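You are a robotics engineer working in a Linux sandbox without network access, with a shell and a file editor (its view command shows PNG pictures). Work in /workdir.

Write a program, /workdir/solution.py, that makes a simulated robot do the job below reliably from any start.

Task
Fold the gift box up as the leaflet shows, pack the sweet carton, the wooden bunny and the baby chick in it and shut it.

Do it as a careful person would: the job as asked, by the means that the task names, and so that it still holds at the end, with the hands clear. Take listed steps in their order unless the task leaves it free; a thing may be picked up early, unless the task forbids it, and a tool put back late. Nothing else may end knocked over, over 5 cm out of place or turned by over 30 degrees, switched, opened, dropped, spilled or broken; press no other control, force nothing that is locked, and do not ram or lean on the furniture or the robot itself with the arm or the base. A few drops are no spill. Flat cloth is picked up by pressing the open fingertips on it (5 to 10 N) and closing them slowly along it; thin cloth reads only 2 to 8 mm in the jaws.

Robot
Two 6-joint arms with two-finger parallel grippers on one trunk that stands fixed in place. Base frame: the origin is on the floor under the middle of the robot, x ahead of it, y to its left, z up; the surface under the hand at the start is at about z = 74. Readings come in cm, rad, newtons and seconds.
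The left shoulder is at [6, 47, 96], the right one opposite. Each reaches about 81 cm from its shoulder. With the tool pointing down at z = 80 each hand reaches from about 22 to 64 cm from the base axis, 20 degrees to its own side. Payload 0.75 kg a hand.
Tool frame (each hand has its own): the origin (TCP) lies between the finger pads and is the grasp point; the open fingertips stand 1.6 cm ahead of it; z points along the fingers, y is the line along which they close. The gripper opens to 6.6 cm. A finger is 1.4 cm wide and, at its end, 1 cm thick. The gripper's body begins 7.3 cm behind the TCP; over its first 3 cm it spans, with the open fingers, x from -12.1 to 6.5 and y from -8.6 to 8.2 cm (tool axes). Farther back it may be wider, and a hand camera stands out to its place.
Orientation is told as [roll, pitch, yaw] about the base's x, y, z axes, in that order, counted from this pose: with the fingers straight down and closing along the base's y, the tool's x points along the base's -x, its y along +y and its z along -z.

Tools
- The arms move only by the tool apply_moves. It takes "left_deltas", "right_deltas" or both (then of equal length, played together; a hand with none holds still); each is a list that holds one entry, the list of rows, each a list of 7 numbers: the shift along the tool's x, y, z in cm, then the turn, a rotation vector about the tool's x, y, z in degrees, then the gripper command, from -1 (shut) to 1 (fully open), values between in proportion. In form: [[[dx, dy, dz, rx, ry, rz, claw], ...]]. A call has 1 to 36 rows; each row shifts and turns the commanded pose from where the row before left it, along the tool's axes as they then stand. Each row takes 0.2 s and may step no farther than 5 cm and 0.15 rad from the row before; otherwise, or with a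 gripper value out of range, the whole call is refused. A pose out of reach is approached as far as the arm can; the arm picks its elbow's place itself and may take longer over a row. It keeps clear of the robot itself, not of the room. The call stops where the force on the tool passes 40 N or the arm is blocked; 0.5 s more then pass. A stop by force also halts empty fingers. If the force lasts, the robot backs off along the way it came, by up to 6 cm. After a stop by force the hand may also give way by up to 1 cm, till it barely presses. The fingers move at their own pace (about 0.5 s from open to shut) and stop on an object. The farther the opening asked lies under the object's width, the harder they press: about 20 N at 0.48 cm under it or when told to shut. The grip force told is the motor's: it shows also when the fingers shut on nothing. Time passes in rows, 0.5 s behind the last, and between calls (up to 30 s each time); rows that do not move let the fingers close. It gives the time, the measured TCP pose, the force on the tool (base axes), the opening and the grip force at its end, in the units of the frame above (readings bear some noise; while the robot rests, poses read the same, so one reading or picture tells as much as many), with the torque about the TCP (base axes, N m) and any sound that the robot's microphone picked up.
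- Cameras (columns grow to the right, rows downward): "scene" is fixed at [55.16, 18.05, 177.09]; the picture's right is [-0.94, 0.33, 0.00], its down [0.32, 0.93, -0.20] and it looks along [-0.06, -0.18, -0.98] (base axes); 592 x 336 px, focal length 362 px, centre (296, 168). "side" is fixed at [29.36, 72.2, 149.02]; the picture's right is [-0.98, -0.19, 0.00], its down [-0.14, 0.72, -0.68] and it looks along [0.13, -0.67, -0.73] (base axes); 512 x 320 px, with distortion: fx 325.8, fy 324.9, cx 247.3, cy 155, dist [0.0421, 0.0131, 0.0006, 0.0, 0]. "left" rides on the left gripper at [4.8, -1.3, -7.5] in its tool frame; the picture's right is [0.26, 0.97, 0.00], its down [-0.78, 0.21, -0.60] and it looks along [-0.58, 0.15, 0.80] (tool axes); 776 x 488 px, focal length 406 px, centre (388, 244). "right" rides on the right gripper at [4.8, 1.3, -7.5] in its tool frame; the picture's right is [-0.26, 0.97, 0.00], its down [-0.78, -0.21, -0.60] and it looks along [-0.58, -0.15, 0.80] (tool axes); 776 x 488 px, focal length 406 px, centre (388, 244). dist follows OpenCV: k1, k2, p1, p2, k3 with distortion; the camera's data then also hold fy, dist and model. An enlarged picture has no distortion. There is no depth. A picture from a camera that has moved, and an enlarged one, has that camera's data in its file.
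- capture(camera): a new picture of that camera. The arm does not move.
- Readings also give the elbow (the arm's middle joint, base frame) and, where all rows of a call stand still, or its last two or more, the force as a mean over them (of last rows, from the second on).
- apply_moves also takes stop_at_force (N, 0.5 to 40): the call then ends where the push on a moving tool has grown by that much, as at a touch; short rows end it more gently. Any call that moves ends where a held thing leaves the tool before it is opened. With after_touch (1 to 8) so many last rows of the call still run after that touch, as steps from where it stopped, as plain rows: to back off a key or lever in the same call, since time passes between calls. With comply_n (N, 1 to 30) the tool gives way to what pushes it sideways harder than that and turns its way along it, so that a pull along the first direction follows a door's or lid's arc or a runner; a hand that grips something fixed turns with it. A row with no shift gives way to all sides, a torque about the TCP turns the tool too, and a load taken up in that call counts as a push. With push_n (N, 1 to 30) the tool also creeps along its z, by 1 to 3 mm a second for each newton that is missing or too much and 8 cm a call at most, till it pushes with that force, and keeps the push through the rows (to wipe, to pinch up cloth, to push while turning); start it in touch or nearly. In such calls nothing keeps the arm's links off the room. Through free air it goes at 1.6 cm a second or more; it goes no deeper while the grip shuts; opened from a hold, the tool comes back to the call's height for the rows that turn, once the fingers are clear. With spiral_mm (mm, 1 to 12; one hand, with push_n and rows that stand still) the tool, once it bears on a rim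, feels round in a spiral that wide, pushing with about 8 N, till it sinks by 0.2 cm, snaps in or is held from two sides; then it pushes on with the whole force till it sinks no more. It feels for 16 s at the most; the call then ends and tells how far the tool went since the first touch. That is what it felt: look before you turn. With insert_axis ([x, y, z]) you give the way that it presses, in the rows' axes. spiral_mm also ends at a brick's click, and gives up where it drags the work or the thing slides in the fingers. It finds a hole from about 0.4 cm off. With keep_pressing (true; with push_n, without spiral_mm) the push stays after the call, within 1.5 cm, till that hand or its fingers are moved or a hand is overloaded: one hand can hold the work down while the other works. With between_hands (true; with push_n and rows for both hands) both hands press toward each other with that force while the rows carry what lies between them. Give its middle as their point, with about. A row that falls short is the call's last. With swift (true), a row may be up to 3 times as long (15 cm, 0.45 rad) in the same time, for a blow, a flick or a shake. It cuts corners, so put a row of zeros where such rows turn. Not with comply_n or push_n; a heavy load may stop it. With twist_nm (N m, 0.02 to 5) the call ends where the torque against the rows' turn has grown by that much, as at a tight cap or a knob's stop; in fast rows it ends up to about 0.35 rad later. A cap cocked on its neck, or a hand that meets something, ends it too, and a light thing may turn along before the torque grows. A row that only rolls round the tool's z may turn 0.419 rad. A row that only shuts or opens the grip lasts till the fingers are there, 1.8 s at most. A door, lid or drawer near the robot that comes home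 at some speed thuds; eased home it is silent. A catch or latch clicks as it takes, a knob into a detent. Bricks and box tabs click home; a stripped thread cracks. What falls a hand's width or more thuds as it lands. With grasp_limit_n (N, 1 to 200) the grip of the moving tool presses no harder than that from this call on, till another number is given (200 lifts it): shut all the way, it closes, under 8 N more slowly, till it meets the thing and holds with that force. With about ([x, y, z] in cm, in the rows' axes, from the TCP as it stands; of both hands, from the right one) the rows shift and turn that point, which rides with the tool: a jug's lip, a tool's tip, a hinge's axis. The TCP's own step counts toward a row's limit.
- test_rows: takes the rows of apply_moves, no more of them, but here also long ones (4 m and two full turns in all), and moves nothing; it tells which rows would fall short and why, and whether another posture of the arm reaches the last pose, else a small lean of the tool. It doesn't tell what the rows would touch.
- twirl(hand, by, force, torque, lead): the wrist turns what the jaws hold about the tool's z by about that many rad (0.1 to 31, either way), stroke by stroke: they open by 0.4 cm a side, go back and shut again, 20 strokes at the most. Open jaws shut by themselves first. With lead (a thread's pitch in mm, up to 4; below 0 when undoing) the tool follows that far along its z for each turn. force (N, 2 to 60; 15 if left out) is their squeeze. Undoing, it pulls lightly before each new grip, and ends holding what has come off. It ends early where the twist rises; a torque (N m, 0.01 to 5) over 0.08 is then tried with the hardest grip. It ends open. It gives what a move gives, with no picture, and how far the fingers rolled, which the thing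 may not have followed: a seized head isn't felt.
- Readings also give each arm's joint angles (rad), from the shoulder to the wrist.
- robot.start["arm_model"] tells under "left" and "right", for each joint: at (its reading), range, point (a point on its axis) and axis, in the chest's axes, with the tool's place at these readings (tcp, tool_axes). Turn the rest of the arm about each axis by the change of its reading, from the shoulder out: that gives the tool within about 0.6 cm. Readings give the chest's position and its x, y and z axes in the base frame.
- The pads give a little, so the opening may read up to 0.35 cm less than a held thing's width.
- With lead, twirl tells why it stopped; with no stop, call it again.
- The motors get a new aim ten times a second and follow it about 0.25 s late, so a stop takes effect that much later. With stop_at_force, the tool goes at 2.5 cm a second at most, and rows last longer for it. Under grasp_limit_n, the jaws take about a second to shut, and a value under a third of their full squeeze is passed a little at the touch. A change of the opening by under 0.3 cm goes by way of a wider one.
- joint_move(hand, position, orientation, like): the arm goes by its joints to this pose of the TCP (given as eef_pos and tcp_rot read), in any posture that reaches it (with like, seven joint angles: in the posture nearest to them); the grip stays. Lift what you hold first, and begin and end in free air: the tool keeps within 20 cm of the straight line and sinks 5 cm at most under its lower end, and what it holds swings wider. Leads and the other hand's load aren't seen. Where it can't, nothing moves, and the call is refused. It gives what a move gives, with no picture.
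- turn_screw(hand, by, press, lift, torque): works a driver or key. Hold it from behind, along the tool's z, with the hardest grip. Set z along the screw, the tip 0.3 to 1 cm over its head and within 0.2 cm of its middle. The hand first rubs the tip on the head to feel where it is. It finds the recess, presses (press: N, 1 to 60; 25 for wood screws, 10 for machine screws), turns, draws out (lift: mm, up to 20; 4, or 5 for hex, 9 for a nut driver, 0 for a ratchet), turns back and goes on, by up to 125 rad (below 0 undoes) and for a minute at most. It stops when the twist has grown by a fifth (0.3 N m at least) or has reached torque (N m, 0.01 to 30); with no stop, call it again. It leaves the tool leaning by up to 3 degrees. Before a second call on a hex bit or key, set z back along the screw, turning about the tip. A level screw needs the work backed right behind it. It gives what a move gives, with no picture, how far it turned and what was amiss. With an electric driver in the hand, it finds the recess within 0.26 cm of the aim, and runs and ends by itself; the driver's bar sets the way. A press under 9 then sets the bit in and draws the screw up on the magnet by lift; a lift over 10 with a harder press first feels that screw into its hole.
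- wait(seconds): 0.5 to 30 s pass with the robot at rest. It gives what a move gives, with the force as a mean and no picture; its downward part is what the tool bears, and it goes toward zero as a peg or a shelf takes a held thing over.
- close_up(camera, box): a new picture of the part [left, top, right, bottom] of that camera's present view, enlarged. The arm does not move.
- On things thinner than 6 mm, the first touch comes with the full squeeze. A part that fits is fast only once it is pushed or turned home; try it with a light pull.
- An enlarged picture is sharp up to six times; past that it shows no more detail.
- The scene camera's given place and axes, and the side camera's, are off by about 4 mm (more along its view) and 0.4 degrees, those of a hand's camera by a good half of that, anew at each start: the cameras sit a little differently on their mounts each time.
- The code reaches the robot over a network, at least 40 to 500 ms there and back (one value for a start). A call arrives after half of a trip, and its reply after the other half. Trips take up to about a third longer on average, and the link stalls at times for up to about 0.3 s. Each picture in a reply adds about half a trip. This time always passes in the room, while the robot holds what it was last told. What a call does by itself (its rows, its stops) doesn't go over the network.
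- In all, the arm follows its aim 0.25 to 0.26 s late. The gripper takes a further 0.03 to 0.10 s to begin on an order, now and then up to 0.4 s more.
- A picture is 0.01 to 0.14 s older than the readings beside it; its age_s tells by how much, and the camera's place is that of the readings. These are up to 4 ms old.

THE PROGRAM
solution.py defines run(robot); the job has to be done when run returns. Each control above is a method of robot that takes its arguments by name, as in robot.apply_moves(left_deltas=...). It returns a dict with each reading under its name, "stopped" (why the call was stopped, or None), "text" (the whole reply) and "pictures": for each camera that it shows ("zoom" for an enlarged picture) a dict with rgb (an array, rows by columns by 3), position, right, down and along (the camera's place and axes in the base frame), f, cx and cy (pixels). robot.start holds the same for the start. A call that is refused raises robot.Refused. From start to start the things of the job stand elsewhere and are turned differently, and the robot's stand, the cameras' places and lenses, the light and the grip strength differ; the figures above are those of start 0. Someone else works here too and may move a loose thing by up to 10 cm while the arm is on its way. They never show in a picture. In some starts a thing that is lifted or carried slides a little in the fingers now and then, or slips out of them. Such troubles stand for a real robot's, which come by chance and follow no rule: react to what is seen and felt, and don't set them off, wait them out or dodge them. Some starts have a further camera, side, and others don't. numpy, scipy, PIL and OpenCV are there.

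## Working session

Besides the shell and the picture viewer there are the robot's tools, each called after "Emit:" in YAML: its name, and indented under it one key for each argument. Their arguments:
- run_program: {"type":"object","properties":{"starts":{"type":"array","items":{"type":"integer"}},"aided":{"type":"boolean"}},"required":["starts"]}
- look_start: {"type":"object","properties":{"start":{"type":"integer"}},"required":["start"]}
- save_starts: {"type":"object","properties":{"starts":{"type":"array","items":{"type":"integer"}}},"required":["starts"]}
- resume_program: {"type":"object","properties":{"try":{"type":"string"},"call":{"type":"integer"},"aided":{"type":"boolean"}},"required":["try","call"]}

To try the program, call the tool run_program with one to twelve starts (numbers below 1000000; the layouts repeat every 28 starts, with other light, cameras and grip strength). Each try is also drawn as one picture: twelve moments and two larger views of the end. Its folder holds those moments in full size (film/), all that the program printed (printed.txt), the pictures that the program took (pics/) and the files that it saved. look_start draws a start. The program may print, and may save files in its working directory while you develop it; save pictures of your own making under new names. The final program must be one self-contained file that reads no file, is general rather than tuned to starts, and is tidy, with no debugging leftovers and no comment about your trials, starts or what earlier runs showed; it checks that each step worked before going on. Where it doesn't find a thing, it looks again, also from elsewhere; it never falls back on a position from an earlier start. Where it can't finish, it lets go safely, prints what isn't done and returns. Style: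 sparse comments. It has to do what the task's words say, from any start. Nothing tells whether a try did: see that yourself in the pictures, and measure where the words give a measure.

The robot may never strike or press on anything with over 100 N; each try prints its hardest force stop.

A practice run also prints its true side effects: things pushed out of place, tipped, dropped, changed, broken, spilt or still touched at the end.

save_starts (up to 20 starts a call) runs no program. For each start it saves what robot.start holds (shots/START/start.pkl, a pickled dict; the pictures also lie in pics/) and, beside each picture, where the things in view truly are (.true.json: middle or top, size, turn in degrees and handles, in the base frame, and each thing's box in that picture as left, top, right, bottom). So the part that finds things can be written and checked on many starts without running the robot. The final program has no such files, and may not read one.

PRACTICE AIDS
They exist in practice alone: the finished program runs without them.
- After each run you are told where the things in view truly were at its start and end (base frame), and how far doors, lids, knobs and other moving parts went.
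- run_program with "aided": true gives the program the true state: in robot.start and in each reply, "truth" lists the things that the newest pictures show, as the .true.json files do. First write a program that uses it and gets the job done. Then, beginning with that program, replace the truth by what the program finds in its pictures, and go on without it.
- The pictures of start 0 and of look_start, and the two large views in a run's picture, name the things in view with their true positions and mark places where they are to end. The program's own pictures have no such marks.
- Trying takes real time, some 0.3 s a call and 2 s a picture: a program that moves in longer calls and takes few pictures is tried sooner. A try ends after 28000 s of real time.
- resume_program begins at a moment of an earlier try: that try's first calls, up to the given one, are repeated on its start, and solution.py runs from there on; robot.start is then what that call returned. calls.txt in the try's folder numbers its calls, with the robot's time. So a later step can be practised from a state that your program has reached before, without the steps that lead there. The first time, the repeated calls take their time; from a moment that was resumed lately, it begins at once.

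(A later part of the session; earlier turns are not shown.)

Emit:
resume_program:
  try: "007_start5"
  call: 28
  aided: true

```text
start 5: the program ran to its end; ended at 351 s after 133 calls; force stops 0; side effects: none; picture: runs/036_start5/film.png
truly, at the start (base frame, cm): gift box middle [34.9, 8.1, 74.1], turned -87.0 degrees; sweet carton middle [54.2, -16.2, 75.5], turned -12.0 degrees; gift box inside top [35.3, 8.1, 74.2], turned -87.0 degrees; wooden bunny middle [52.9, -24.3, 75.3], turned -102.0 degrees; baby chick middle [50.8, -32.0, 76.1], turned -12.0 degrees; gift box right inner wall middle [35.8, -10.4, 74.1], turned to 0.0 degrees (shut 90.0, open 0.0); gift box right wall top middle [35.6, -7.2, 74.1], turned to 0.0 degrees (shut 90.0, open 0.0); gift box right outer wall middle [35.5, -4.0, 74.1], turned to -0.0 degrees (shut 90.0, open 0.0); gift tray middle [52.5, -24.0, 74.5], turned -12.0 degrees; gift box right back ear middle [43.6, -2.7, 74.1], turned to 0.0 degrees (shut 90.0, open 0.0); gift box right front ear middle [27.2, -3.5, 74.1], turned to -0.0 degrees (shut 90.0, open 0.0); gift box front wall middle [26.6, 7.7, 74.1], turned to 0.0 degrees (shut 90.0, open 0.0); gift box right lid wing middle [52.1, -1.6, 74.1], turned to 0.0 degrees (shut 90.0, open 0.0); gift box left front ear middle [26.2, 18.9, 74.1], turned to -0.0 degrees (shut 90.0, open 0.0); gift box left outer wall middle [34.3, 20.2, 74.1], turned to -0.0 degrees (shut 90.0, open 0.0); gift box back wall middle [43.2, 8.5, 74.1], turned to -0.0 degrees (shut 90.0, open 0.0)
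truly, at the end (base frame, cm): gift box middle [40.9, 9.7, 74.1], turned -90.0 degrees; sweet carton middle [54.2, -16.2, 75.5], turned -12.0 degrees; gift box inside top [41.3, 9.7, 74.2], turned -90.0 degrees; wooden bunny middle [52.9, -24.3, 75.3], turned -102.0 degrees; baby chick middle [50.8, -32.0, 76.1], turned -12.0 degrees; gift box right inner wall middle [40.9, -8.8, 74.1], turned to 0.5 degrees (shut 90.0, open 0.0); gift box right wall top middle [40.9, -5.6, 74.1], turned to -0.6 degrees (shut 90.0, open 0.0); gift box front wall middle [32.6, 9.7, 74.1], turned to 0.0 degrees (shut 90.0, open 0.0); gift box right outer wall middle [40.9, -2.4, 74.1], turned to 0.0 degrees (shut 90.0, open 0.0); gift box right back ear middle [46.5, -1.5, 76.9], turned to -1.2 degrees (shut 90.0, open 0.0); gift box left front ear middle [32.8, 20.9, 74.1], turned to 0.3 degrees (shut 90.0, open 0.0); gift box right front ear middle [32.7, -1.5, 74.2], turned to 1.2 degrees (shut 90.0, open 0.0); gift box right lid wing middle [46.0, -0.8, 85.4], turned to 0.0 degrees (shut 90.0, open 0.0); gift box back wall middle [46.5, 9.7, 77.1], turned to 86.0 degrees (shut 90.0, open 0.0); gift box left outer wall middle [41.0, 21.8, 74.1], turned to 0.0 degrees (shut 90.0, open 0.0); gift box lid middle [46.1, 9.7, 85.3], turned to 10.8 degrees (shut 90.0, open 0.0)
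truly, parts that move: gift box right inner wall turns from 90 (shut) to 0 (open) degrees: 0 at the start, 0 to 0.6 on the way, 0.5 at the end; gift box right wall top turns from 90 (shut) to 0 (open) degrees: 0 at the start, -0.6 to 0 on the way, -0.6 at the end; gift box right outer wall turns from 90 (shut) to 0 (open) degrees: -0 at the start, -0.1 to 0.5 on the way, 0 at the end; gift box right back ear turns from 90 (shut) to 0 (open) degrees: 0 at the start, -6.4 to 0 on the way, -1.2 at the end; gift box right front ear turns from 90 (shut) to 0 (open) degrees: -0 at the start, -0 to 1.4 on the way, 1.2 at the end; gift box front wall turns from 90 (shut) to 0 (open) degrees: 0 at the start, 0 to 0.8 on the way, 0 at the end; gift box right lid wing turns from 90 (shut) to 0 (open) degrees: 0 at the start, 0 to 0 on the way, 0 at the end; gift box left front ear turns from 90 (shut) to 0 (open) degrees: -0 at the start, -0 to 0.3 on the way, 0.3 at the end
CKPT  66
CKPT  83
CKPT  144
CKPT  161
Traceback (most recent call last):
  File "/workdir/dev.py", line 44, in run
    try: f(robot,H)
         ~^^^^^^^^^
  File "solution.py", line 22, in run
    assert M.box['front']>70
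           ^^^^^^^^^^^^^^^^^
AssertionError

CKPT end 161
```

```bash
cd /workdir && ./lg 190 | grep -v "down \[.* e .* F0\|held" | sed 's/ w[-0-9?]* / /g'
```

```text
/workdir/runs/036_start5
   chose left [ 17.5   0.9   0.6 -33.   19.2  48.6] room 1.1 score -0.1
33 hold [ 0.91 -0.63  0.84] e [ 0.05 -0.    0.02] [ 1. -3. 21.] q4 0.6 F0 B0 L0 T? l:e0,0 s0,-0,0 r:e0,0 s0,-0,? [34.9, 8.1, 74.1] 3 t0  
40 met [23.3   8.6   0.38] e [-0.17 -0.38  0.03] [-1.  0.  0.] q4 0.8 F0 B0 L-0 T0 l:e0,0 s0,-0,0 r:e0,0 s0,-0,? [34.9, 8.1, 74.1] 3 t0  
41 caught [23.37  8.35  0.5 ] e [-0.11 -0.26  0.15] [-2.  4.  0.] q4 0.9 F0 B0 L0 T-0 l:e0,0 s0,-0,0 r:e0,0 s0,-0,? [34.9, 8.1, 74.1] 2 t0  
42 44 [18.29  6.93 12.73] e [-0.61 -1.37  0.51] [ 4. -2. -1.] q4 0.7 F0 B0 L0 T-0 l:e0,0 s0,-0,0 r:e0,0 s0,-0,? [34.9, 8.1, 74.1] 2 t0  
44 off [21.81 11.92  8.23] e [0.14 0.11 0.18] [ 4. -2. -2.] q4 0.6 F0 B0 L0 T-0 l:e0,0 s0,-0,0 r:e0,0 s0,-0,? [34.9, 8.1, 74.1] 2 t0  
   chose left [16.3] room 0.9 score -0.1
52 met [23.3   8.81  0.37] e [-0.19 -0.16  0.04] [-4.  2.  0.] q4 0.9 F0 B0 L0 T-0 l:e0,0 s0,-0,0 r:e0,0 s0,-0,? [34.9, 8.1, 74.1] 2 t0  
53 caught [23.3   8.61  0.34] e [-0.19 -0.21  0.01] [-6.  8.  2.] q4 0.9 F0 B0 L0 T-0 l:e0,0 s0,-0,0 r:e0,0 s0,-0,? [34.9, 8.1, 74.1] 2 t0  
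54 44 [18.68  8.09 12.1 ] e [-0.28 -0.39 -0.08] [ 4.  0. -1.] q4 0.8 F0 B36 L11 T-0 l:e0,0 s0,-0,0 r:e0,0 s0,-0,? [34.9, 8.1, 74.1] 1 t0  
56 off [21.65 11.99  7.77] e [-0.02  0.18 -0.27] [ 4. -2. -2.] q4 0.7 F0 B11 L11 T1 l:e0,0 s0,-0,0 r:e0,0 s0,-0,? [34.9, 8.1, 74.1] 1 t0  
   chose left [-8.  46.9 84.2  5.1 46.4 93.8] room 0.9 score -0.1
60 over [ 5.67  5.77 17.45] e [ 0.65  0.78 -0.37] [ 5.  0. -3.] q4 0.9 F0 B88 L7 T-2 l:e0,0 s0,-0,0 r:e0,0 s0,-0,? [34.9, 8.1, 74.1] 0 t0  
63 off [19.9  11.07 10.06] e [ 0.12  0.08 -0.4 ] [ 4. -2. -3.] q4 1.0 F0 B44 L1 T1 l:e0,0 s0,-0,0 r:e0,0 s0,-0,? [34.9, 8.1, 74.1] 0 t0  
   chose left [ 0.  40.   0.   0.  25.   0.   0.  18.5  0.  35.  90. ] room 1.8 score 0.0
68 hold [ -0.   -18.41   0.66] e [-0.    0.09  0.06] [-5. -2. 19.] q4 0.5 F0 B43 L1 T1 l:e0,0 s0,-0,0 r:e0,0 s-0,-0,0 [34.8, 8.2, 74.1] 0 t0  
70 over [-8.17  5.03 11.49] e [0.35 0.03 0.3 ] [ 1. -0.  1.] q4 0.5 F0 B43 L7 T1 l:e0,0 s0,-0,0 r:e1,-0 s-0,-1,1 [34.8, 8.2, 74.1] 1 t0  
73 off [12.74 11.15 16.28] e [0.12 0.15 0.01] [ 4. -2. -1.] q4 1.0 F0 B79 L1 T1 l:e0,-1 s0,-0,0 r:e1,-1 s-0,-1,1 [34.8, 8.2, 74.1] 1 t0  
   chose left [55.  5.] room 2.7 score 0.0
79 pinched [ 8.5   4.84 17.25] e [-0.02 -0.16 -0.04] [-3.  1.  0.] q4 1.0 F0 B80 L1 T0 l:e0,-1 s0,0,0 r:e1,-1 s0,-1,0 [34.9, 8.2, 74.1] 0 t0  
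80 carried [14.28  6.68 19.97] e [-0.06  0.13 -0.32] [-4.  1.  0.] q4 1.2 F0 B72 L0 T-0 l:e0,-1 s0,0,0 r:e1,-1 s0,-1,0 [40.9, 10.3, 75.9] 0 t9  
81 off [15.03 12.31 20.97] e [-0.03  0.04 -0.28] [ 0. -0. -3.] q4 1.3 F0 B78 L0 T0 l:e0,-1 s0,0,0 r:e1,-1 s0,-1,0 [40.8, 10.2, 74.1] 0 t0  
   chose left [  3.6  12.2  11.   -1.    1.6   3.5 -18.9  31.  190.9] room 0.6 score -0.4
86 hold [ 1.17 -3.05  0.78] e [-0.43  0.45 -0.11] [ 3.  5. 16.] q4 0.4 F0 B78 L0 T0 l:e0,-1 s0,0,0 r:e1,-1 s0,-0,0 [40.8, 10.2, 74.1] 0 t0  
92 met [-13.07   3.19   0.12] e [-0.62  0.08 -0.  ] [-8.  6. 10.] q4 0.5 F0 B78 L0 T0 l:e0,-1 s0,0,0 r:e1,-1 s0,-0,0 [40.8, 10.2, 74.1] 0 t0  
93 caught [-12.2    3.22   0.24] e [0.65 0.1  0.12] [ 0. -0. -2.] q4 0.5 F0 B78 L0 T0 l:e0,-1 s0,0,0 r:e1,-1 s0,-0,0 [40.8, 10.2, 74.1] 0 t0  
94 42 [-9.7   3.43  3.38] e [0.9  0.32 0.23] [ 0.  1. -2.] q4 0.3 F0 B78 L0 T0 l:e0,-1 s0,0,0 r:e1,-1 s0,-0,0 [40.8, 10.2, 74.1] 0 t0  
   chose left [ 3.6 11.5 11.  -1. ] room 0.6 score -0.3
102 met [-13.     3.17   0.12] e [-0.55  0.02 -0.02] [-5.  3.  8.] q4 0.5 F0 B78 L0 T0 l:e0,-1 s0,0,0 r:e1,-1 s0,-0,0 [40.8, 10.2, 74.1] 0 t0  
103 caught [-12.2    3.3    0.23] e [0.65 0.14 0.09] [ 2. -2. -3.] q4 0.5 F0 B78 L0 T0 l:e0,-1 s0,0,0 r:e1,-1 s0,-0,0 [40.8, 10.2, 74.1] 0 t0  
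104 42 [-9.74  3.58  3.3 ] e [0.87 0.42 0.13] [ 0. -0. -3.] q4 0.4 F0 B78 L0 T0 l:e0,-1 s0,0,0 r:e1,-1 s0,-0,0 [40.8, 10.2, 74.1] 0 t0  
   chose left [ 3.6 11.5 11.  -1. ] room 0.6 score -0.3
113 met [-13.02   3.1    0.11] e [-0.57 -0.05 -0.01] [-6.  6.  9.] q4 0.5 F0 B78 L0 T0 l:e0,-1 s0,0,0 r:e1,-1 s0,-0,0 [40.8, 10.2, 74.1] 0 t0  
114 caught [-12.11   3.23   0.21] e [0.74 0.07 0.09] [ 1. -3. -3.] q4 0.5 F0 B78 L0 T0 l:e0,-1 s0,0,0 r:e1,-1 s0,-0,0 [40.8, 10.2, 74.1] 0 t0  
115 42 [-9.78  3.46  3.35] e [0.82 0.3  0.21] [-0. -0. -3.] q4 0.4 F0 B78 L0 T0 l:e0,-1 s0,0,0 r:e1,-1 s0,-0,0 [40.8, 10.2, 74.1] 0 t0  
116 over [-6.14  3.29  4.38] e [-0.01  0.14 -0.17] [-2.  4.  0.] q4 0.4 F0 B78 L0 T0 l:e0,-1 s0,0,0 r:e1,-1 s0,-0,0 [40.8, 10.2, 74.1] 0 t0  
119 off [-9.39  3.61  7.03] e [ 0.11 -0.01  0.03] [ 2. -2. -2.] q4 0.5 F0 B78 L0 T0 l:e0,-1 s0,0,0 r:e1,-1 s0,-0,0 [40.8, 10.2, 74.1] 0 t0  
   chose left [ 3.6 11.5 11.  -1. ] room 0.6 score -0.3
124 met [-13.     3.06   0.14] e [-0.55 -0.1   0.01] [-6.  4.  5.] q4 0.5 F0 B78 L0 T0 l:e0,-1 s0,0,0 r:e1,-1 s0,-0,0 [40.8, 10.2, 74.1] 0 t0  
125 caught [-12.13   3.17   0.21] e [0.72 0.02 0.08] [ 0. -2. -2.] q4 0.5 F0 B78 L0 T0 l:e0,-1 s0,0,0 r:e1,-1 s0,-0,0 [40.8, 10.2, 74.1] 0 t0  
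126 42 [-9.77  3.39  3.4 ] e [0.83 0.23 0.24] [ 0. -0. -3.] q4 0.4 F0 B78 L0 T0 l:e0,-1 s0,0,0 r:e1,-1 s0,-0,0 [40.8, 10.2, 74.1] 0 t0  
127 over [-6.23  3.21  4.43] e [-0.11  0.05 -0.14] [-3.  2.  1.] q4 0.4 F0 B78 L0 T0 l:e0,-1 s0,0,0 r:e1,-1 s0,-0,0 [40.8, 10.2, 74.1] 0 t0  
130 off [-9.34  3.64  7.03] e [0.16 0.02 0.03] [ 2. -3. -2.] q4 0.5 F0 B78 L0 T0 l:e0,-1 s0,0,0 r:e1,-1 s0,-0,0 [40.8, 10.2, 74.1] 0 t0  
   chose left [ 3.6 11.5 11.  -1. ] room 0.6 score -0.3
135 met [-13.03   3.01   0.13] e [-0.58 -0.15  0.  ] [-6.  5.  7.] q4 0.5 F0 B78 L0 T0 l:e0,-1 s0,0,0 r:e1,-1 s0,-0,0 [40.8, 10.2, 74.1] 0 t0  
136 caught [-12.1    3.21   0.28] e [0.76 0.05 0.15] [ 2. -3. -2.] q4 0.5 F0 B78 L0 T0 l:e0,-1 s0,0,0 r:e1,-1 s0,-0,0 [40.8, 10.2, 74.1] 0 t0  
137 42 [-9.89  3.32  3.39] e [0.72 0.16 0.24] [-0. -0. -2.] q4 0.3 F1 B78 L0 T0 l:e0,-1 s0,0,0 r:e1,-1 s0,-0,0 [40.8, 10.2, 74.1] 0 t0  
138 over [-6.29  3.29  4.4 ] e [-0.16  0.13 -0.16] [-2.  2.  1.] q4 0.4 F1 B78 L0 T0 l:e0,-1 s0,0,0 r:e1,-1 s0,-0,0 [40.8, 10.2, 74.1] 0 t0  
141 off [-9.41  3.6   7.05] e [ 0.09 -0.02  0.05] [ 2. -3. -2.] q4 0.5 F1 B78 L0 T0 l:e0,-1 s0,0,0 r:e1,-1 s0,-0,0 [40.8, 10.2, 74.1] 0 t0  
   chose left [ 0.  40.   0.   0.  25.   0.   0.  18.5  0.  35.  90. ] room 1.8 score 0.0
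146 hold [ -0.02 -18.49   0.65] e [-0.02  0.01  0.05] [-2. -2. 18.] q4 0.6 F1 B77 L0 T0 l:e0,-1 s0,0,0 r:e1,-1 s-0,-0,0 [41.0, 9.7, 74.1] 0 t0  
148 over [-10.89   4.77   7.13] e [ 0.3  -0.23  0.48] [2. 0. 2.] q4 0.5 F1 B77 L24 T2 l:e0,-1 s0,0,0 r:e1,-3 s-0,-0,1 [40.9, 9.7, 74.1] 0 t0  
151 off [ 9.73 11.07 17.23] e [ 0.1   0.07 -0.07] [ 4. -1. -2.] q4 1.1 F1 B77 L11 T2 l:e0,-1 s0,0,0 r:e1,-1 s-0,-0,1 [40.9, 9.7, 74.1] 0 t0  
   chose left [  0.9 -12.5  -4.1  71.9] room 0.1 score -1.5
155 over [-1.62  1.13  2.64] e [-0.01  0.27 -0.52] [-4.  3.  0.] q4 0.9 F0 B86 L11 T2 l:e0,-1 s0,0,0 r:e1,-1 s-0,-0,1 [40.9, 9.7, 74.1] 0 t0  
158 off [-8.35  0.89  3.48] e [ 0.14  0.03 -0.45] [ 1. -4. -0.] q4 0.8 F0 B86 L11 T2 l:e0,-1 s0,0,0 r:e1,-1 s-0,-1,1 [40.9, 9.7, 74.1] 0 t0  
11:52:59
```

```bash
cd /workdir && wc -l m_*.py dev.py solution.py && cat m_task.py
```

```text
  137 m_box.py
  110 m_cal.py
  163 m_core.py
  156 m_motion.py
   99 m_plan.py
   75 m_room.py
  245 m_task.py
  141 m_vision.py
   74 dev.py
   28 solution.py
 1228 total
from m_plan import *

# ---------------------------------------------------------------- folding
PRELOAD = 4.5


def rim_stance(p, inward, edge, tilt, lean, camera):
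    """The pose with the lowest corner of the shut fingers' back at p, facing an edge of the card.

    The tool tilts along the edge and leans away from the card; its camera looks along the edge (1) or against it (-1)."""
    R = tool_axes(-Z, cross(camera * edge, -Z))
    R = turn(cross(inward, Z), lean) @ turn(cross(Z, edge), tilt) @ turn(cross(edge, inward), 12) @ R
    return p - R[:, 1] * np.sign(R[:, 1] @ inward) - 0.7 * R[:, 0] * np.sign(R[:, 0] @ edge), R


class Folder(Planner):
    def st(self, tag, h=None):
        o = []
        if h:
            a = self.arms[h]
            o = [self.box.local(a.pose[0]) + [0, 0, .1], 'e', a.pose[0] - a.goal[0], a.force.round(0), 'q4 %.1f' % a.q[4]]
        log(self.robot.n, tag, *o, short(self), (self.reply.get('stopped') or '')[:90], self.heard())

    def heard(self):
        return ' '.join(l for l in self.reply.get('text', '').split('\n') if 'click' in l or 'sound' in l or 'heard' in l)[:120]

    def look(self, **guess):
        self.picture('scene'); self.picture('side')
        self.box = true_box(self)

    def shot(self, *cams):
        for c in cams or ('side',):
            self.zoom(c, self.box.point([[x, y, z] for x in (-10, 12) for y in (-15, 15) for z in (0, 12)]))

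    def pressing(self, g, seeds, spread, grip=-1, limit=6.5):
        """Ways to press the blank on the table: a place and a stance."""
        def plan(x, y, *stance):
            R = self.stance(g, *stance)
            return way(self.at(g, x, min(y, limit), CARD) + Z * bear(R, Z, gap_of(grip)), R, grip), ("floor", f"{g} outer", f"{g} top", f"{g} inner")
        return Options(plan, seeds, spread)

    def on_flap(self, g):
        return self.pressing(g, [(0, 18.5, 0, 17, -90), (0, 18.5, 0, 35, 90)], (0, 0.5, 0, 8, 0), 1, 19.5)

    def on_front(self, g):
        """Ways to pinch the standing front wall."""
        def plan(y, out, camera):
            R = turn(self.box.vector(Y), self.box["front"] - 90) @ self.stance(g, 0, out, camera)
            return way(self.box.point([-WIDE - 3.6, SIDE[g] * min(y, 5.5), 0], "front"), R, grip_of(2.4)), ("front",)
        return Options(plan, [(3, 34, -90), (4, 30, 90)], (1, 7, 0), pinch=True)

    def prepare(self, h, work, hold=None, force=0):
        """Chooses how to work, and sets the other hand on the box to suit."""
        hold = None if OTHER[h] in self.holding else hold
        option, grasp, room = self.choose(h, work, hold)
        if room < -0.8:
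            raise Failed(f"the {h} hand finds no room to work")
        if hold:
            g, (p, R, grip, *_) = OTHER[h], hold.plan(*grasp)[0]
            back = -4 * R[:, 2] if hold.pinch else 1.2 * Z
            self.travel(g, p + back, R, grip)
            self.move(g, way(p, speed=5), *[way(grip=-1)] * (4 * hold.pinch), way(push=-force / 2 * Z), way(push=-force * Z))
            self.holding[g] = [way(), *[way(grip=grip)] * (3 * hold.pinch), way(p + back, speed=6)]
            self.st('hold', g)
        return option

    def unhold(self, h):
        if h in self.holding:
            self.move(h, *self.holding.pop(h))

    def catch_edge(self, h, p, R, inward):
        """Sets the shut fingertips on the table and slides them to p, against an edge. Gives how high the table was felt."""
        arm = self.arms[h]
        self.travel(h, p - 0.6 * inward + Z, R, -1)
        self.settle(h)
        self.move(h, way(p - 0.6 * inward, speed=3), way(push=-5 * Z))
        self.st('down', h)
        error = (arm.pose[0] - p) * Z
        self.move(h, way(p + error, push=PRELOAD * inward - 5 * Z, speed=1.5), way())
        self.st('met', h)
        error = error + np.clip((arm.pose[0] - p) @ inward, -0.4, 0.6) * inward
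        self.move(h, *[way(p + error, push=PRELOAD * inward - f * Z) for f in (4, 3, 2, 1)])
        self.st('caught', h)
        return error

    def on_floor(self, g):
        return self.pressing(g, [(0, 1, -25, 25, 30), (0, 4, -25, 45, 80)], (1.5, 2, 8, 8, 20))

    def lift_back(self, h):
        """Raises back wall, lid and tuck flap as one, by the flap's side edge."""
        inward, ahead = self.along(h, 0, -1, 0), self.box.vector(X)

        def pose(a, tilt):
            c, s = polar(a)
            ce, se = polar(a + min(a / 4, 3))
            R = turn(self.box.vector([ce, 0, se]), -SIDE[h] * np.interp(a, (0, 3, 20, 36), (-1, 12, 15, 35))) @ self.stance(h, -tilt, 0, -12)
            return self.at(h, WIDE + 17.7 * c, 7.84, 17.7 * s) - R[:, 1] * np.sign(R[:, 1] @ inward) + 0.7 * R[:, 0] * np.sign(R[:, 0] @ ahead), R

        def plan(tilt):
            raised = [self.box.folded({"back": a, "lid": 9 * (a > 0)}) for a in (0, 18, 38, 85)]
            return [(way(*pose(a, tilt), -1), box, ("tuck", "lid")) for a, box in zip((0, 20, 44), raised)] + [(None, raised[3], ())]
        option = self.prepare(h, Options(plan, [(14,)], (4,)), self.on_floor(OTHER[h]), 18)
        error = self.catch_edge(h, *pose(0, *option), inward)

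        def arc(angles):
            return [way(pose(a, *option)[0] + error, pose(a, *option)[1], push=PRELOAD * inward, speed=12) for a in angles]
        self.move(h, *arc((0.6, 1.6, 3, 6, 10, 15, 20, 25, 30, 35, 40, 44))); self.st('44', h)
        self.call('wait', seconds=6); self.st('held', h)
        self.move(h, *arc((36, 28)), way(), way(pose(28, *option)[0] - 3 * inward)); self.st('off', h)

    def bend_back(self, h, angle):
        """Hooks the shut fingers behind the tuck flap and bends the back wall over."""
        now = self.box["back"]
        start = max(now - 14, 5)

        def pose(a, y, *option):
            c, s = polar(a)
            stance = (np.interp(a, (start, angle), ends) for ends in zip(option[:3], option[3:]))
            return self.at(h, WIDE + 17.8 * c + 0.9 * s, y, 17.8 * s - 0.9 * c), self.stance(h, *stance)

        def plan(*option):
            return [(way(*pose(start, 10.5, *option), -1), self.box, ())] + \
                   [(way(*pose(a + 6, 5, *option), -1), self.box.folded({"back": a, "lid": 9}), ("tuck", "lid")) for a in np.linspace(now + 10, angle, 5)]
        if now < 40:
            option = self.prepare(h, Options(plan, [(0, 48, 90, 0, 48, 90)], (8, 2, 15, 8, 6, 20)), self.on_floor(OTHER[h]), 18)
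        else:
            option = self.prepare(h, Options(plan, [(0, 40, 60, 0, 20, 30), (0, 40, 0, 0, 25, 0)], (8, 4, 25, 8, 8, 25)), self.on_flap(OTHER[h]), 14)
        self.travel(h, *pose(start, 10.5, *option), -1)
        deep = 7.84 - min(2.84, 17.8 * np.radians(now - start) * 0.8)
        self.move(h, way(*pose(start, deep, *option), speed=8), *[way(*pose(a, 5, *option), speed=12) for a in np.linspace(start, angle + 6, 14)[1:]]); self.st('over', h)
        self.call('wait', seconds=8 if angle > 100 else 5); self.st('held', h); self.shot()
        rest = 0.6 * angle - 14
        self.move(h, *[way(*pose(a, 5, *option), speed=12) for a in np.linspace(angle, rest, 8)], way(*pose(rest, 11, *option))); self.st('off', h)

    def carry(self, h, x, y, yaw):
        """Moves the box by its standing tuck flap."""
        start, end = self.box.state[:3], np.array([x, y, yaw])
        boxes = [Box(np.r_[start + (end - start) * t, self.box.state[3:]]) for t in np.linspace(0, 1, 7)]

        def pose(box, out, aside, back=0.0):
            c, s = polar(out)
            R = tool_axes(box.vector([-c, -SIDE[h] * s, 0], "tuck"), box.vector([0, 0, -SIDE[h]], "tuck"))
            return box.point([TUCK_AT + 1.0, SIDE[h] * aside, 0], "tuck") - back * R[:, 2], R
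        option = self.prepare(h, Options(lambda *o: [(way(*pose(box, *o), 0), box, ("tuck", "lid")) for box in boxes[::3]], [(30, 4), (55, 5)], (12, 0.5)))
        self.travel(h, *pose(self.box, *option, 7), 1)
        self.move(h, way(*pose(self.box, *option), speed=8), way(grip=-1), way(), way(), way()); self.st('pinched', h)
        path = [pose(box, *option) for box in boxes]
        self.move(h, *[way(p + 3 * Z, R, speed=6) for p, R in path], way(), way()); self.st('carried', h)
        self.move(h, way(*path[-1], speed=4), way(), way(grip=1), way(), way(), way(*pose(boxes[-1], *option, 7), speed=8)); self.st('off', h)
        self.box = boxes[-1]

    def lift_front(self, h, test=False):
        forward, edge = self.box.vector(X), self.along(h, 0, 1, 0)

        def pose(a, aside, tilt, lean, camera):
            c, s = polar(a)
            r = np.interp(a, (20, 45), (5.98, 4.8))
            p = self.at(h, -WIDE - r * c - 0.1 * s, aside, r * s)
            return rim_stance(p, forward, edge, tilt, np.interp(a, (0, 10, 50), (-1, lean, lean + 3)), camera)

        def plan(*option):
            return [(way(*pose(a, *option), -1), self.box.folded({"front": a}), ("front",)) for a in (0, 12, 50, 95)]
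        work = Options(plan, [(3.5, 11, 11, 1), (3.5, 11, 11, -1)], (0.4, 3, 0, 0))
        hold = self.pressing(OTHER[h], [(2, 3, -22, 30, 182)], (0.7, 0.5, 7, 7, 20))
        option = self.prepare(h, work, hold, 18)
        error = self.catch_edge(h, *pose(0, *option), forward)

        def arc(angles, speed):
            return [way(pose(a, *option)[0] + error, pose(a, *option)[1], push=np.interp(a, (40, 70), (PRELOAD, 0)) * forward, speed=speed) for a in angles]
        self.move(h, *arc((2, 5, 10, 17, 25, 33, 42), 8)); self.st('42', h)
        if test:
            R = pose(0, *option)[1]
            self.move(h, way(self.at(h, -13.3, 3.5, 3)), way(self.at(h, -13.3, 3.5, 6)), way(self.at(h, -9.8, 3.5, 6), R), way(self.at(h, -10.3, 3.5, 0.3), push=-3 * Z)); self.call('wait', seconds=10); self.move(h, way(self.at(h, -11, 3.5, 3)))
            return
        self.move(h, *arc(np.linspace(50, 100, 7), 6)); self.st('over', h)
        self.call('wait', seconds=5); self.st('held', h); self.shot()
        self.move(h, way(self.at(h, -9, option[0], 5.2), speed=8), way(self.at(h, -9.5, option[0], 7))); self.st('off', h)

    def bend_front(self, h, angle):
        start = self.box["front"] - 22

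        def pose(a, aside, *stance):
            R, box = self.stance(h, *stance), self.box.folded({"front": a})
            n = -box.vector(Z, "front")
            return box.point([-WIDE - 4.8, SIDE[h] * aside, 0], "front") + n * (0.1 + bear(R, n)), R

        def plan(*option):
            return [(way(*pose(start, *option), -1), self.box, ())] + [(way(*pose(a, *option), -1), self.box.folded({"front": a}), ("front",)) for a in np.linspace(start + 22, angle, 4)]
        option = self.prepare(h, Options(plan, [(2.2, -22, 12, 90)], (0.5, 6, 8, 20)), self.on_flap(OTHER[h]), 14)
        self.travel(h, *pose(start, *option), -1)
        self.move(h, *[way(*pose(a, *option), speed=6) for a in np.linspace(start, angle, 16)[1:]]); self.st('over', h)
        self.call('wait', seconds=8); self.st('held', h); self.shot()
        self.move(h, *[way(*pose(a, *option), speed=8) for a in np.linspace(angle, 65, 7)[1:]]); self.st('off', h)

    def fold_ear(self, h, wall, angle):
        name, d = f"{h} {wall} ear", 1 if wall == "back" else -1
        start = self.box[name] - 22

        def pose(a, *option):
            R = self.stance(h, *(np.interp(a, (55, 145), ends) for ends in zip(option[:3], option[3:])))
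            box = self.box.folded({name: a})
            n = -box.vector(Z, name)
            return box.point([d * 8.3, SIDE[h] * (EAR_AT + 3.9), 0], name) + n * (0.1 + bear(R, n)), R

        def plan(*option):
            return [(way(*pose(start, *option), -1), self.box, ())] + [(way(*pose(a, *option), -1), self.box.folded({name: a}), (name,)) for a in np.linspace(start + 22, angle, 7)]
        seeds = [(3, 45, 82, -24, 59, 70)] if d > 0 else [(-15, 8, 135, -7, 9, 185), (-18, 38, 40, -12, 62, 76)]
        option = self.prepare(h, Options(plan, seeds, (10, 10, 30) * 2), self.on_front(OTHER[h]), 5)
        self.travel(h, *pose(start, *option), -1)
        self.move(h, *[way(*pose(a, *option), speed=6) for a in np.linspace(start, angle, 16)[1:]]); self.st('over', h)
        self.call('wait', seconds=8); self.st('held', h); self.shot()
        self.move(h, *[way(*pose(a, *option), speed=8) for a in np.linspace(angle, 65, 7)[1:]]); self.st('off', h)

    def fold_side(self, h):
        inward, edge = self.along(h, 0, -1, 0), -self.box.vector(X)
        # the finger's corner (y, z), the tool's lean, and the outer wall's and the rolled-over part's angles
        course = np.array([(21.38, 0, -1, 0, 0), (21.37, 0.2, 3, 0, 2), (21.35, 0.5, 7, 0, 5), (21.3, 1, 12, 0, 9), (21.1, 2, 15, 0, 19), (20.5, 3.2, 20, 0, 30),
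                           (19.2, 4.4, 25, 3, 42), (17.3, 5.8, 25, 17, 45), (13.9, 8.2, 20, 42, 45), (10.7, 9.3, 12, 62, 45), (7.5, 9.4, 5, 82, 45), (5.6, 8.4, 0, 90, 55), (5.0, 6.6, 0, 90, 88)])

        def pose(k, x, tilt, late, camera):
            y, z, lean = course[k, :3]
            return rim_stance(self.at(h, x, y, z), inward, edge, np.interp(k, (5, 11), (tilt, late)), lean, camera)

        def astride(y, z, gap, x, tilt, late, camera):
            return way(self.at(h, x, y, z), self.stance(h, -late, 0, 90 + 90 * camera), grip_of(gap))

        def folded(outer, over):
            return self.box.folded({f"{h} outer": outer, f"{h} top": over / 2, f"{h} inner": over / 2})

        def plan(*option):
            wall = tuple(f"{h} {part}" for part in ("outer", "top", "inner", "front ear", "back ear"))
            return [(way(*pose(k, *option), -1), folded(*course[k, 3:]), wall) for k in (0, 5, 7, 9, 11)] + [(astride(8, 4, 4, *option), folded(90, 130), wall), (astride(8.8, 3, 1, *option), folded(90, 180), wall)]
        work = Options(plan, [(-0.3, 13, 18, 1), (0.1, 10, 35, -1)], (0.3, 4, 4, 0))
        option = self.prepare(h, work, self.on_front(OTHER[h]), 8)
        error = self.catch_edge(h, *pose(0, *option), inward)

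        def arc(ks):
            return [way(pose(k, *option)[0] + error, pose(k, *option)[1], push=np.interp(k, (4, 7), (PRELOAD, 0)) * inward, speed=8) for k in ks]
        self.move(h, *arc(range(1, 6))); self.st('5', h); self.shot()
        self.move(h, *arc(range(6, 9))); self.st('8', h); self.shot()
        self.move(h, *arc(range(9, 13))); self.st('12', h); self.shot()
        self.move(h, astride(7.9, 6.8, 4, *option), way(), way()); self.st('open', h)
        self.move(h, way(*astride(8.0, 4, 3.6, *option)[:3], speed=4), way(*astride(8.8, 3, 1.5, *option)[:3], speed=2)); self.st('down', h); self.shot()
        self.move(h, way(grip=-1), way(), way(), way()); self.st('pinch', h); log(self.reply.get('text', '')[-300:]); self.shot()
        self.move(h, way(grip=grip_of(2.5)), way(), way(self.at(h, option[0], 8.8, 8), speed=8)); self.st('off', h)
```

```bash
cd /workdir && cat m_motion.py m_plan.py
```

```text
from m_room import *

# ---------------------------------------------------------------- motion
OTHER = {"left": "right", "right": "left"}
SIDE = {"left": 1, "right": -1}


def way(p=None, R=None, grip=None, push=(0, 0, 0), speed=None):
    """A waypoint: the fingertips' place, the tool's axes, the grip, the force that the tool is to exert, and cm/s."""
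    return p, R, grip, np.asarray(push, float), speed


def park_pose(h):
    return np.array([30, SIDE[h] * 48, 100.0]), turn(Z, -SIDE[h] * 20) @ DOWN


class Motion:
    def __init__(self, robot):
        self.robot = robot
        self.arms = {h: Arm(h, robot.start) for h in HANDS}
        self.reply = robot.start
        self.box = None
        self.holding = {}
        self.things = np.zeros((0, 4), np.float32)

    def call(self, name, **args):
        r = self.reply = getattr(self.robot, name)(**args)
        if "left_eef_pos" in r:
            for arm in self.arms.values():
                arm.read(r)
        return r

    def steps(self, arm, points, start=None):
        """Cuts waypoints into one step (true joint angles, grip, force) for each row."""
        q, grip, push = start or (arm.q_goal + arm.offset, arm.grip, arm.push)
        a = (*arm.fk(q), grip, push, 15)
        out = []
        for w in points:
            b = [old if new is None else new for old, new in zip(a, way(*w))]
            v = rotvec(b[1] @ a[1].T)
            n = max(1, int(np.ceil(max(np.linalg.norm(b[0] - a[0]) / (0.2 * b[4]), np.linalg.norm(v) / 0.1) - 1e-3)))
            for t in np.arange(1, n + 1) / n:
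                q, miss = arm.ik(a[0] + (b[0] - a[0]) * t, rot(v * t) @ a[1], q)
                if miss > 0.05:
                    raise Failed(f"the {arm.name} hand can't reach {np.round(b[0], 1)}")
                out.append((q, a[2] + (b[2] - a[2]) * t, a[3] + (b[3] - a[3]) * t))
            a = b
        return out

    def rows(self, arm, steps):
        rows, states = [], []
        q0, (p0, R0), lead = arm.q_goal, arm.sent, arm.lead
        for q, grip, push in steps:
            q = q - arm.offset
            lead = np.clip(lead + 5 * (q - q0), -arm.lag, arm.lag)
            p, R = arm.fk(q + lead - arm.sag + arm.give(q, push))
            shift, v = R0.T @ (p - TIP * R[:, 2] - p0) + TIP * Z, rotvec(R0.T @ R)
            shift, v = shift / max(1, np.linalg.norm(shift) / 4.95), v / max(1, np.linalg.norm(v) / 0.148)
            R = R0 @ rot(v)
            p = p0 + R0 @ (shift - TIP * Z) + TIP * R[:, 2]
            rows.append([*map(float, shift), *map(float, np.degrees(v)), float(np.clip(grip, -1, 1))])
            q0, p0, R0 = q, p, R
            states.append((q, lead, (p, R), grip, push))
        return rows, states

    def play(self, plans, **args):
        """Gives why the move stopped, or None."""
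        n = max(map(len, plans.values()))
        plans = {h: self.rows(self.arms[h], s + s[-1:] * (n - len(s))) for h, s in plans.items()}
        for i in range(0, n, 36):
            r = self.call("apply_moves", **{h + "_deltas": [rows[i:i + 36]] for h, (rows, _) in plans.items()}, **args)
            for h, (_, states) in plans.items():
                arm = self.arms[h]
                arm.q_goal, arm.lead, arm.sent, arm.grip, arm.push = states[min(i + 36, n) - 1]
            if r["stopped"]:
                for arm in self.arms.values():
                    arm.reset()
                return r["stopped"]
            if short := [h for h in plans if f"{h} hand out of reach" in r["text"]]:
                for h in short:
                    self.arms[h].reset()
                raise Failed(f"the {short[0]} hand fell short")
        return None

    def move(self, h, *points, **args):
        return self.play({h: self.steps(self.arms[h], points)}, **args)

    def obstacles(self, h):
        other = self.arms[OTHER[h]]
        return np.concatenate([self.things, arm_cloud(other, *other.goal, other.grip)] + ([box_cloud(self.box)] if self.box else []))

    def swing(self, arm, q0, q1, grip):
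        """Steps from one posture to another, by the joints."""
        t = np.linspace(0, 1, 30)
        poses = [arm.fk(q0 + (q1 - q0) * s) for s in t]
        cost = np.cumsum([0] + [max(np.linalg.norm(b[0] - a[0]) / 4.0, np.linalg.norm(rotvec(b[1] @ a[1].T)) / 0.12, np.abs(q1 - q0).max() / 29 / 0.2)
                                for a, b in zip(poses, poses[1:])]) + 1e-6 * t
        marks = np.r_[np.linspace(0, cost[-1], 2 + int(cost[-1]))[1:-1], np.maximum(cost[-1] - np.array([0.35, 0.08]), cost[-1] * 0.6), cost[-1]]
        return [(q0 + (q1 - q0) * s, grip, np.zeros(3)) for s in np.interp(np.sort(marks), cost, t)]

    def route(self, h, p, R, grip):
        """Steps through free air to that pose, by the first of some detours that keeps clear of everything."""
        arm = self.arms[h]
        cloud = self.obstacles(h)
        q0, (q1, miss) = arm.q_goal + arm.offset, arm.ik(p, R, arm.posture(p, R)[0])
        if miss > 0.02:
            raise Failed(f"the {h} hand can't reach {np.round(p, 1)}")

        def room_at(q):
            tip, axes, P, _ = arm.chain(q)
            return min(clearance(arm, tip, axes, grip, cloud, P[2]), tip[2] - TABLE), tip

        ends = [(q0, *arm.fk(q0)), (q1, p, R)]
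        room = [min(room_at(q)[0], 2.0) - 0.1 for q, _, _ in ends]
        out = SIDE[h] * Y
        detours = [(0, 0, 0), (0, 0, 6), (6, 0, 0), (5, 0, 8), (10, 0, 0), (0, 10, 6), (5, 0, 16), (6, 14, 12), (6, 22, 16)]
        best = (-np.inf, None)
        for back, aside, up in detours:
            vias = [arm.ik(e - back * A[:, 2] + aside * out + up * Z, A, q)[0] for q, e, A in ends] if back + aside + up else []
            path = [q0, *vias, q1]
            legs = [self.swing(arm, a, b, grip) for a, b in zip(path, path[1:])]
            steps = [s for leg in legs[:-1] for s in leg[:-3] + leg[-1:]] + legs[-1]
            margin = np.inf
            for q, _, _ in steps:
                near, tip = room_at(q)
                need = min(2.0, *(r + 0.25 * np.linalg.norm(tip - e[1]) for r, e in zip(room, ends)))
                margin = min(margin, near - need)
            if margin > best[0]:
                best = (margin, steps)
            if margin > 0:
                break
        if best[0] < -1.2:
            raise Failed(f"the {h} hand has no free way to {np.round(p, 1)}")
        return best[1]

    def travel(self, h, p, R, grip=None):
        arm = self.arms[h]
        if grip is not None and grip < arm.grip:
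            self.play({h: [(arm.q_goal + arm.offset, grip, np.zeros(3))]})
        q0 = arm.q_goal
        stopped = self.play({h: self.route(h, p, R, arm.grip if grip is None else grip)})
        if stopped:
            raise Failed(f"the {h} hand was stopped on its way")
        arm.learn(np.abs(arm.q_goal - q0).max())

    def settle(self, h, within=0.15):
        arm = self.arms[h]
        for _ in range(3):
            if np.linalg.norm(arm.pose[0] - arm.goal[0]) < within:
                break
            q, arm.q_goal = arm.q_goal + arm.offset, arm.q.copy()
            self.play({h: [(q, arm.grip, np.zeros(3))]})
            arm.learn(0.7)

    def park(self, h):
        self.travel(h, *park_pose(h))
from m_cal import *
from dev import *

# ---------------------------------------------------------------- choosing stances


def polar(angle):
    return np.cos(np.radians(angle)), np.sin(np.radians(angle))


def bear(R, n, gap=0.0):
    """How far the fingertips reach from their middle in that direction."""
    return 0.7 * abs(R[:, 0] @ n) + (1.0 + gap / 2) * abs(R[:, 1] @ n)


class Options:
    """A family of ways to do something: plan(*numbers) for numbers around the seeds."""

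    def __init__(self, plan, seeds, spread, pinch=False):
        self.plan, self.seeds, self.spread, self.pinch = plan, np.array(seeds, float), np.array(spread, float), pinch


def ease(arm, q, miss):
    """How far a posture is from the joints' limits, a stretched elbow and a straight wrist, on the scale of a clearance."""
    return min(8 * np.abs(q - arm.limits.T).min() - 1.2, 8 * (q[2] - 0.35), 6 * abs(q[4]) - 0.5) - 2 * miss


class Planner(Eyes):
    def at(self, h, x, y, z):
        """A place by the box, with y toward that hand's side and z from the table."""
        return self.box.point([x, SIDE[h] * y, z - CARD / 2])

    def along(self, h, x, y, z):
        return self.box.vector([x, SIDE[h] * y, z])

    def stance(self, h, ahead, out, camera):
        """Tool axes that lean toward the lid and to the hand's own side, its camera turned inward from the lid; degrees."""
        z = -unit(self.along(h, np.tan(np.radians(ahead)), np.tan(np.radians(out)), 1))
        c, s = polar(camera)
        return tool_axes(z, cross(self.along(h, c, -s, 0), z))

    def rooms(self, h, stages, held, clouds):
        """The room that the hand has at each stage, and the other hand where it holds the box meanwhile.

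        A stage is a waypoint, the box as it then stands and the panels that the fingers may touch."""
        def cloud(box, touched):
            key = (box.state.tobytes(), touched)
            if key not in clouds:
                clouds[key] = np.r_[self.things, box_cloud(box, touched)]
            return clouds[key]

        arm, other = self.arms[h], self.arms[OTHER[h]]
        rest = (*other.goal, other.grip)
        if held:
            rest, borne = held[0][:3], held[1]
            q, miss, bent = other.posture(*rest[:2])
            yield ease(other, q, miss)
        beside, before = arm_cloud(other, *rest), None
        for point, box, touched in stages:
            if point:
                q, miss, elbow = arm.posture(*point[:2])
                yield ease(arm, q, miss) if before is None or np.abs(q - before).max() < 2.5 else -2
                yield clearance(arm, *point[:3], np.r_[cloud(box, touched), beside], elbow)
                before = q
            if held:
                yield clearance(other, *rest, cloud(box, borne), bent)

    def choose(self, h, work, hold=None, tries=250):
        """Numbers for the work and for the other hand's hold that keep well clear, and the room that they leave."""
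        n, clouds, rng = len(work.spread), {}, np.random.default_rng(0)
        seeds = [np.r_[a, b] for a in work.seeds for b in (hold.seeds if hold else [[]])]
        spread = np.r_[work.spread, hold.spread if hold else []]

        def worth(option, floor=-np.inf):
            total = 0.0
            for room in self.rooms(h, work.plan(*option[:n]), hold and hold.plan(*option[n:]), clouds):
                total -= max(1.2 - room, 0) ** 2
                if total < floor:
                    break
            return total

        best = (-np.inf,)
        for score, k in sorted(((worth(seed), k) for k, seed in enumerate(seeds)), reverse=True)[:3]:
            step = np.zeros(len(spread))
            for i in range(tries):
                if score + 0.03 * step @ step > -0.15:
                    break
                trial = step + rng.normal(size=len(step)) * (rng.random(len(step)) < 3 / len(step)) * (0.8, 0.25)[i % 2]
                cost = 0.03 * trial @ trial
                if (value := worth(seeds[k] + trial * spread, score + cost) - cost) > score:
                    step, score = trial, value
            if score > best[0]:
                best = (score, seeds[k] + step * spread)
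            if best[0] > -1:
                break
        option = best[1]
        room = min(self.rooms(h, work.plan(*option[:n]), hold and hold.plan(*option[n:]), clouds))
        log('   chose', h, option.round(1), 'room %.1f score %.1f' % (room, best[0]))
        return option[:n], option[n:], room
```

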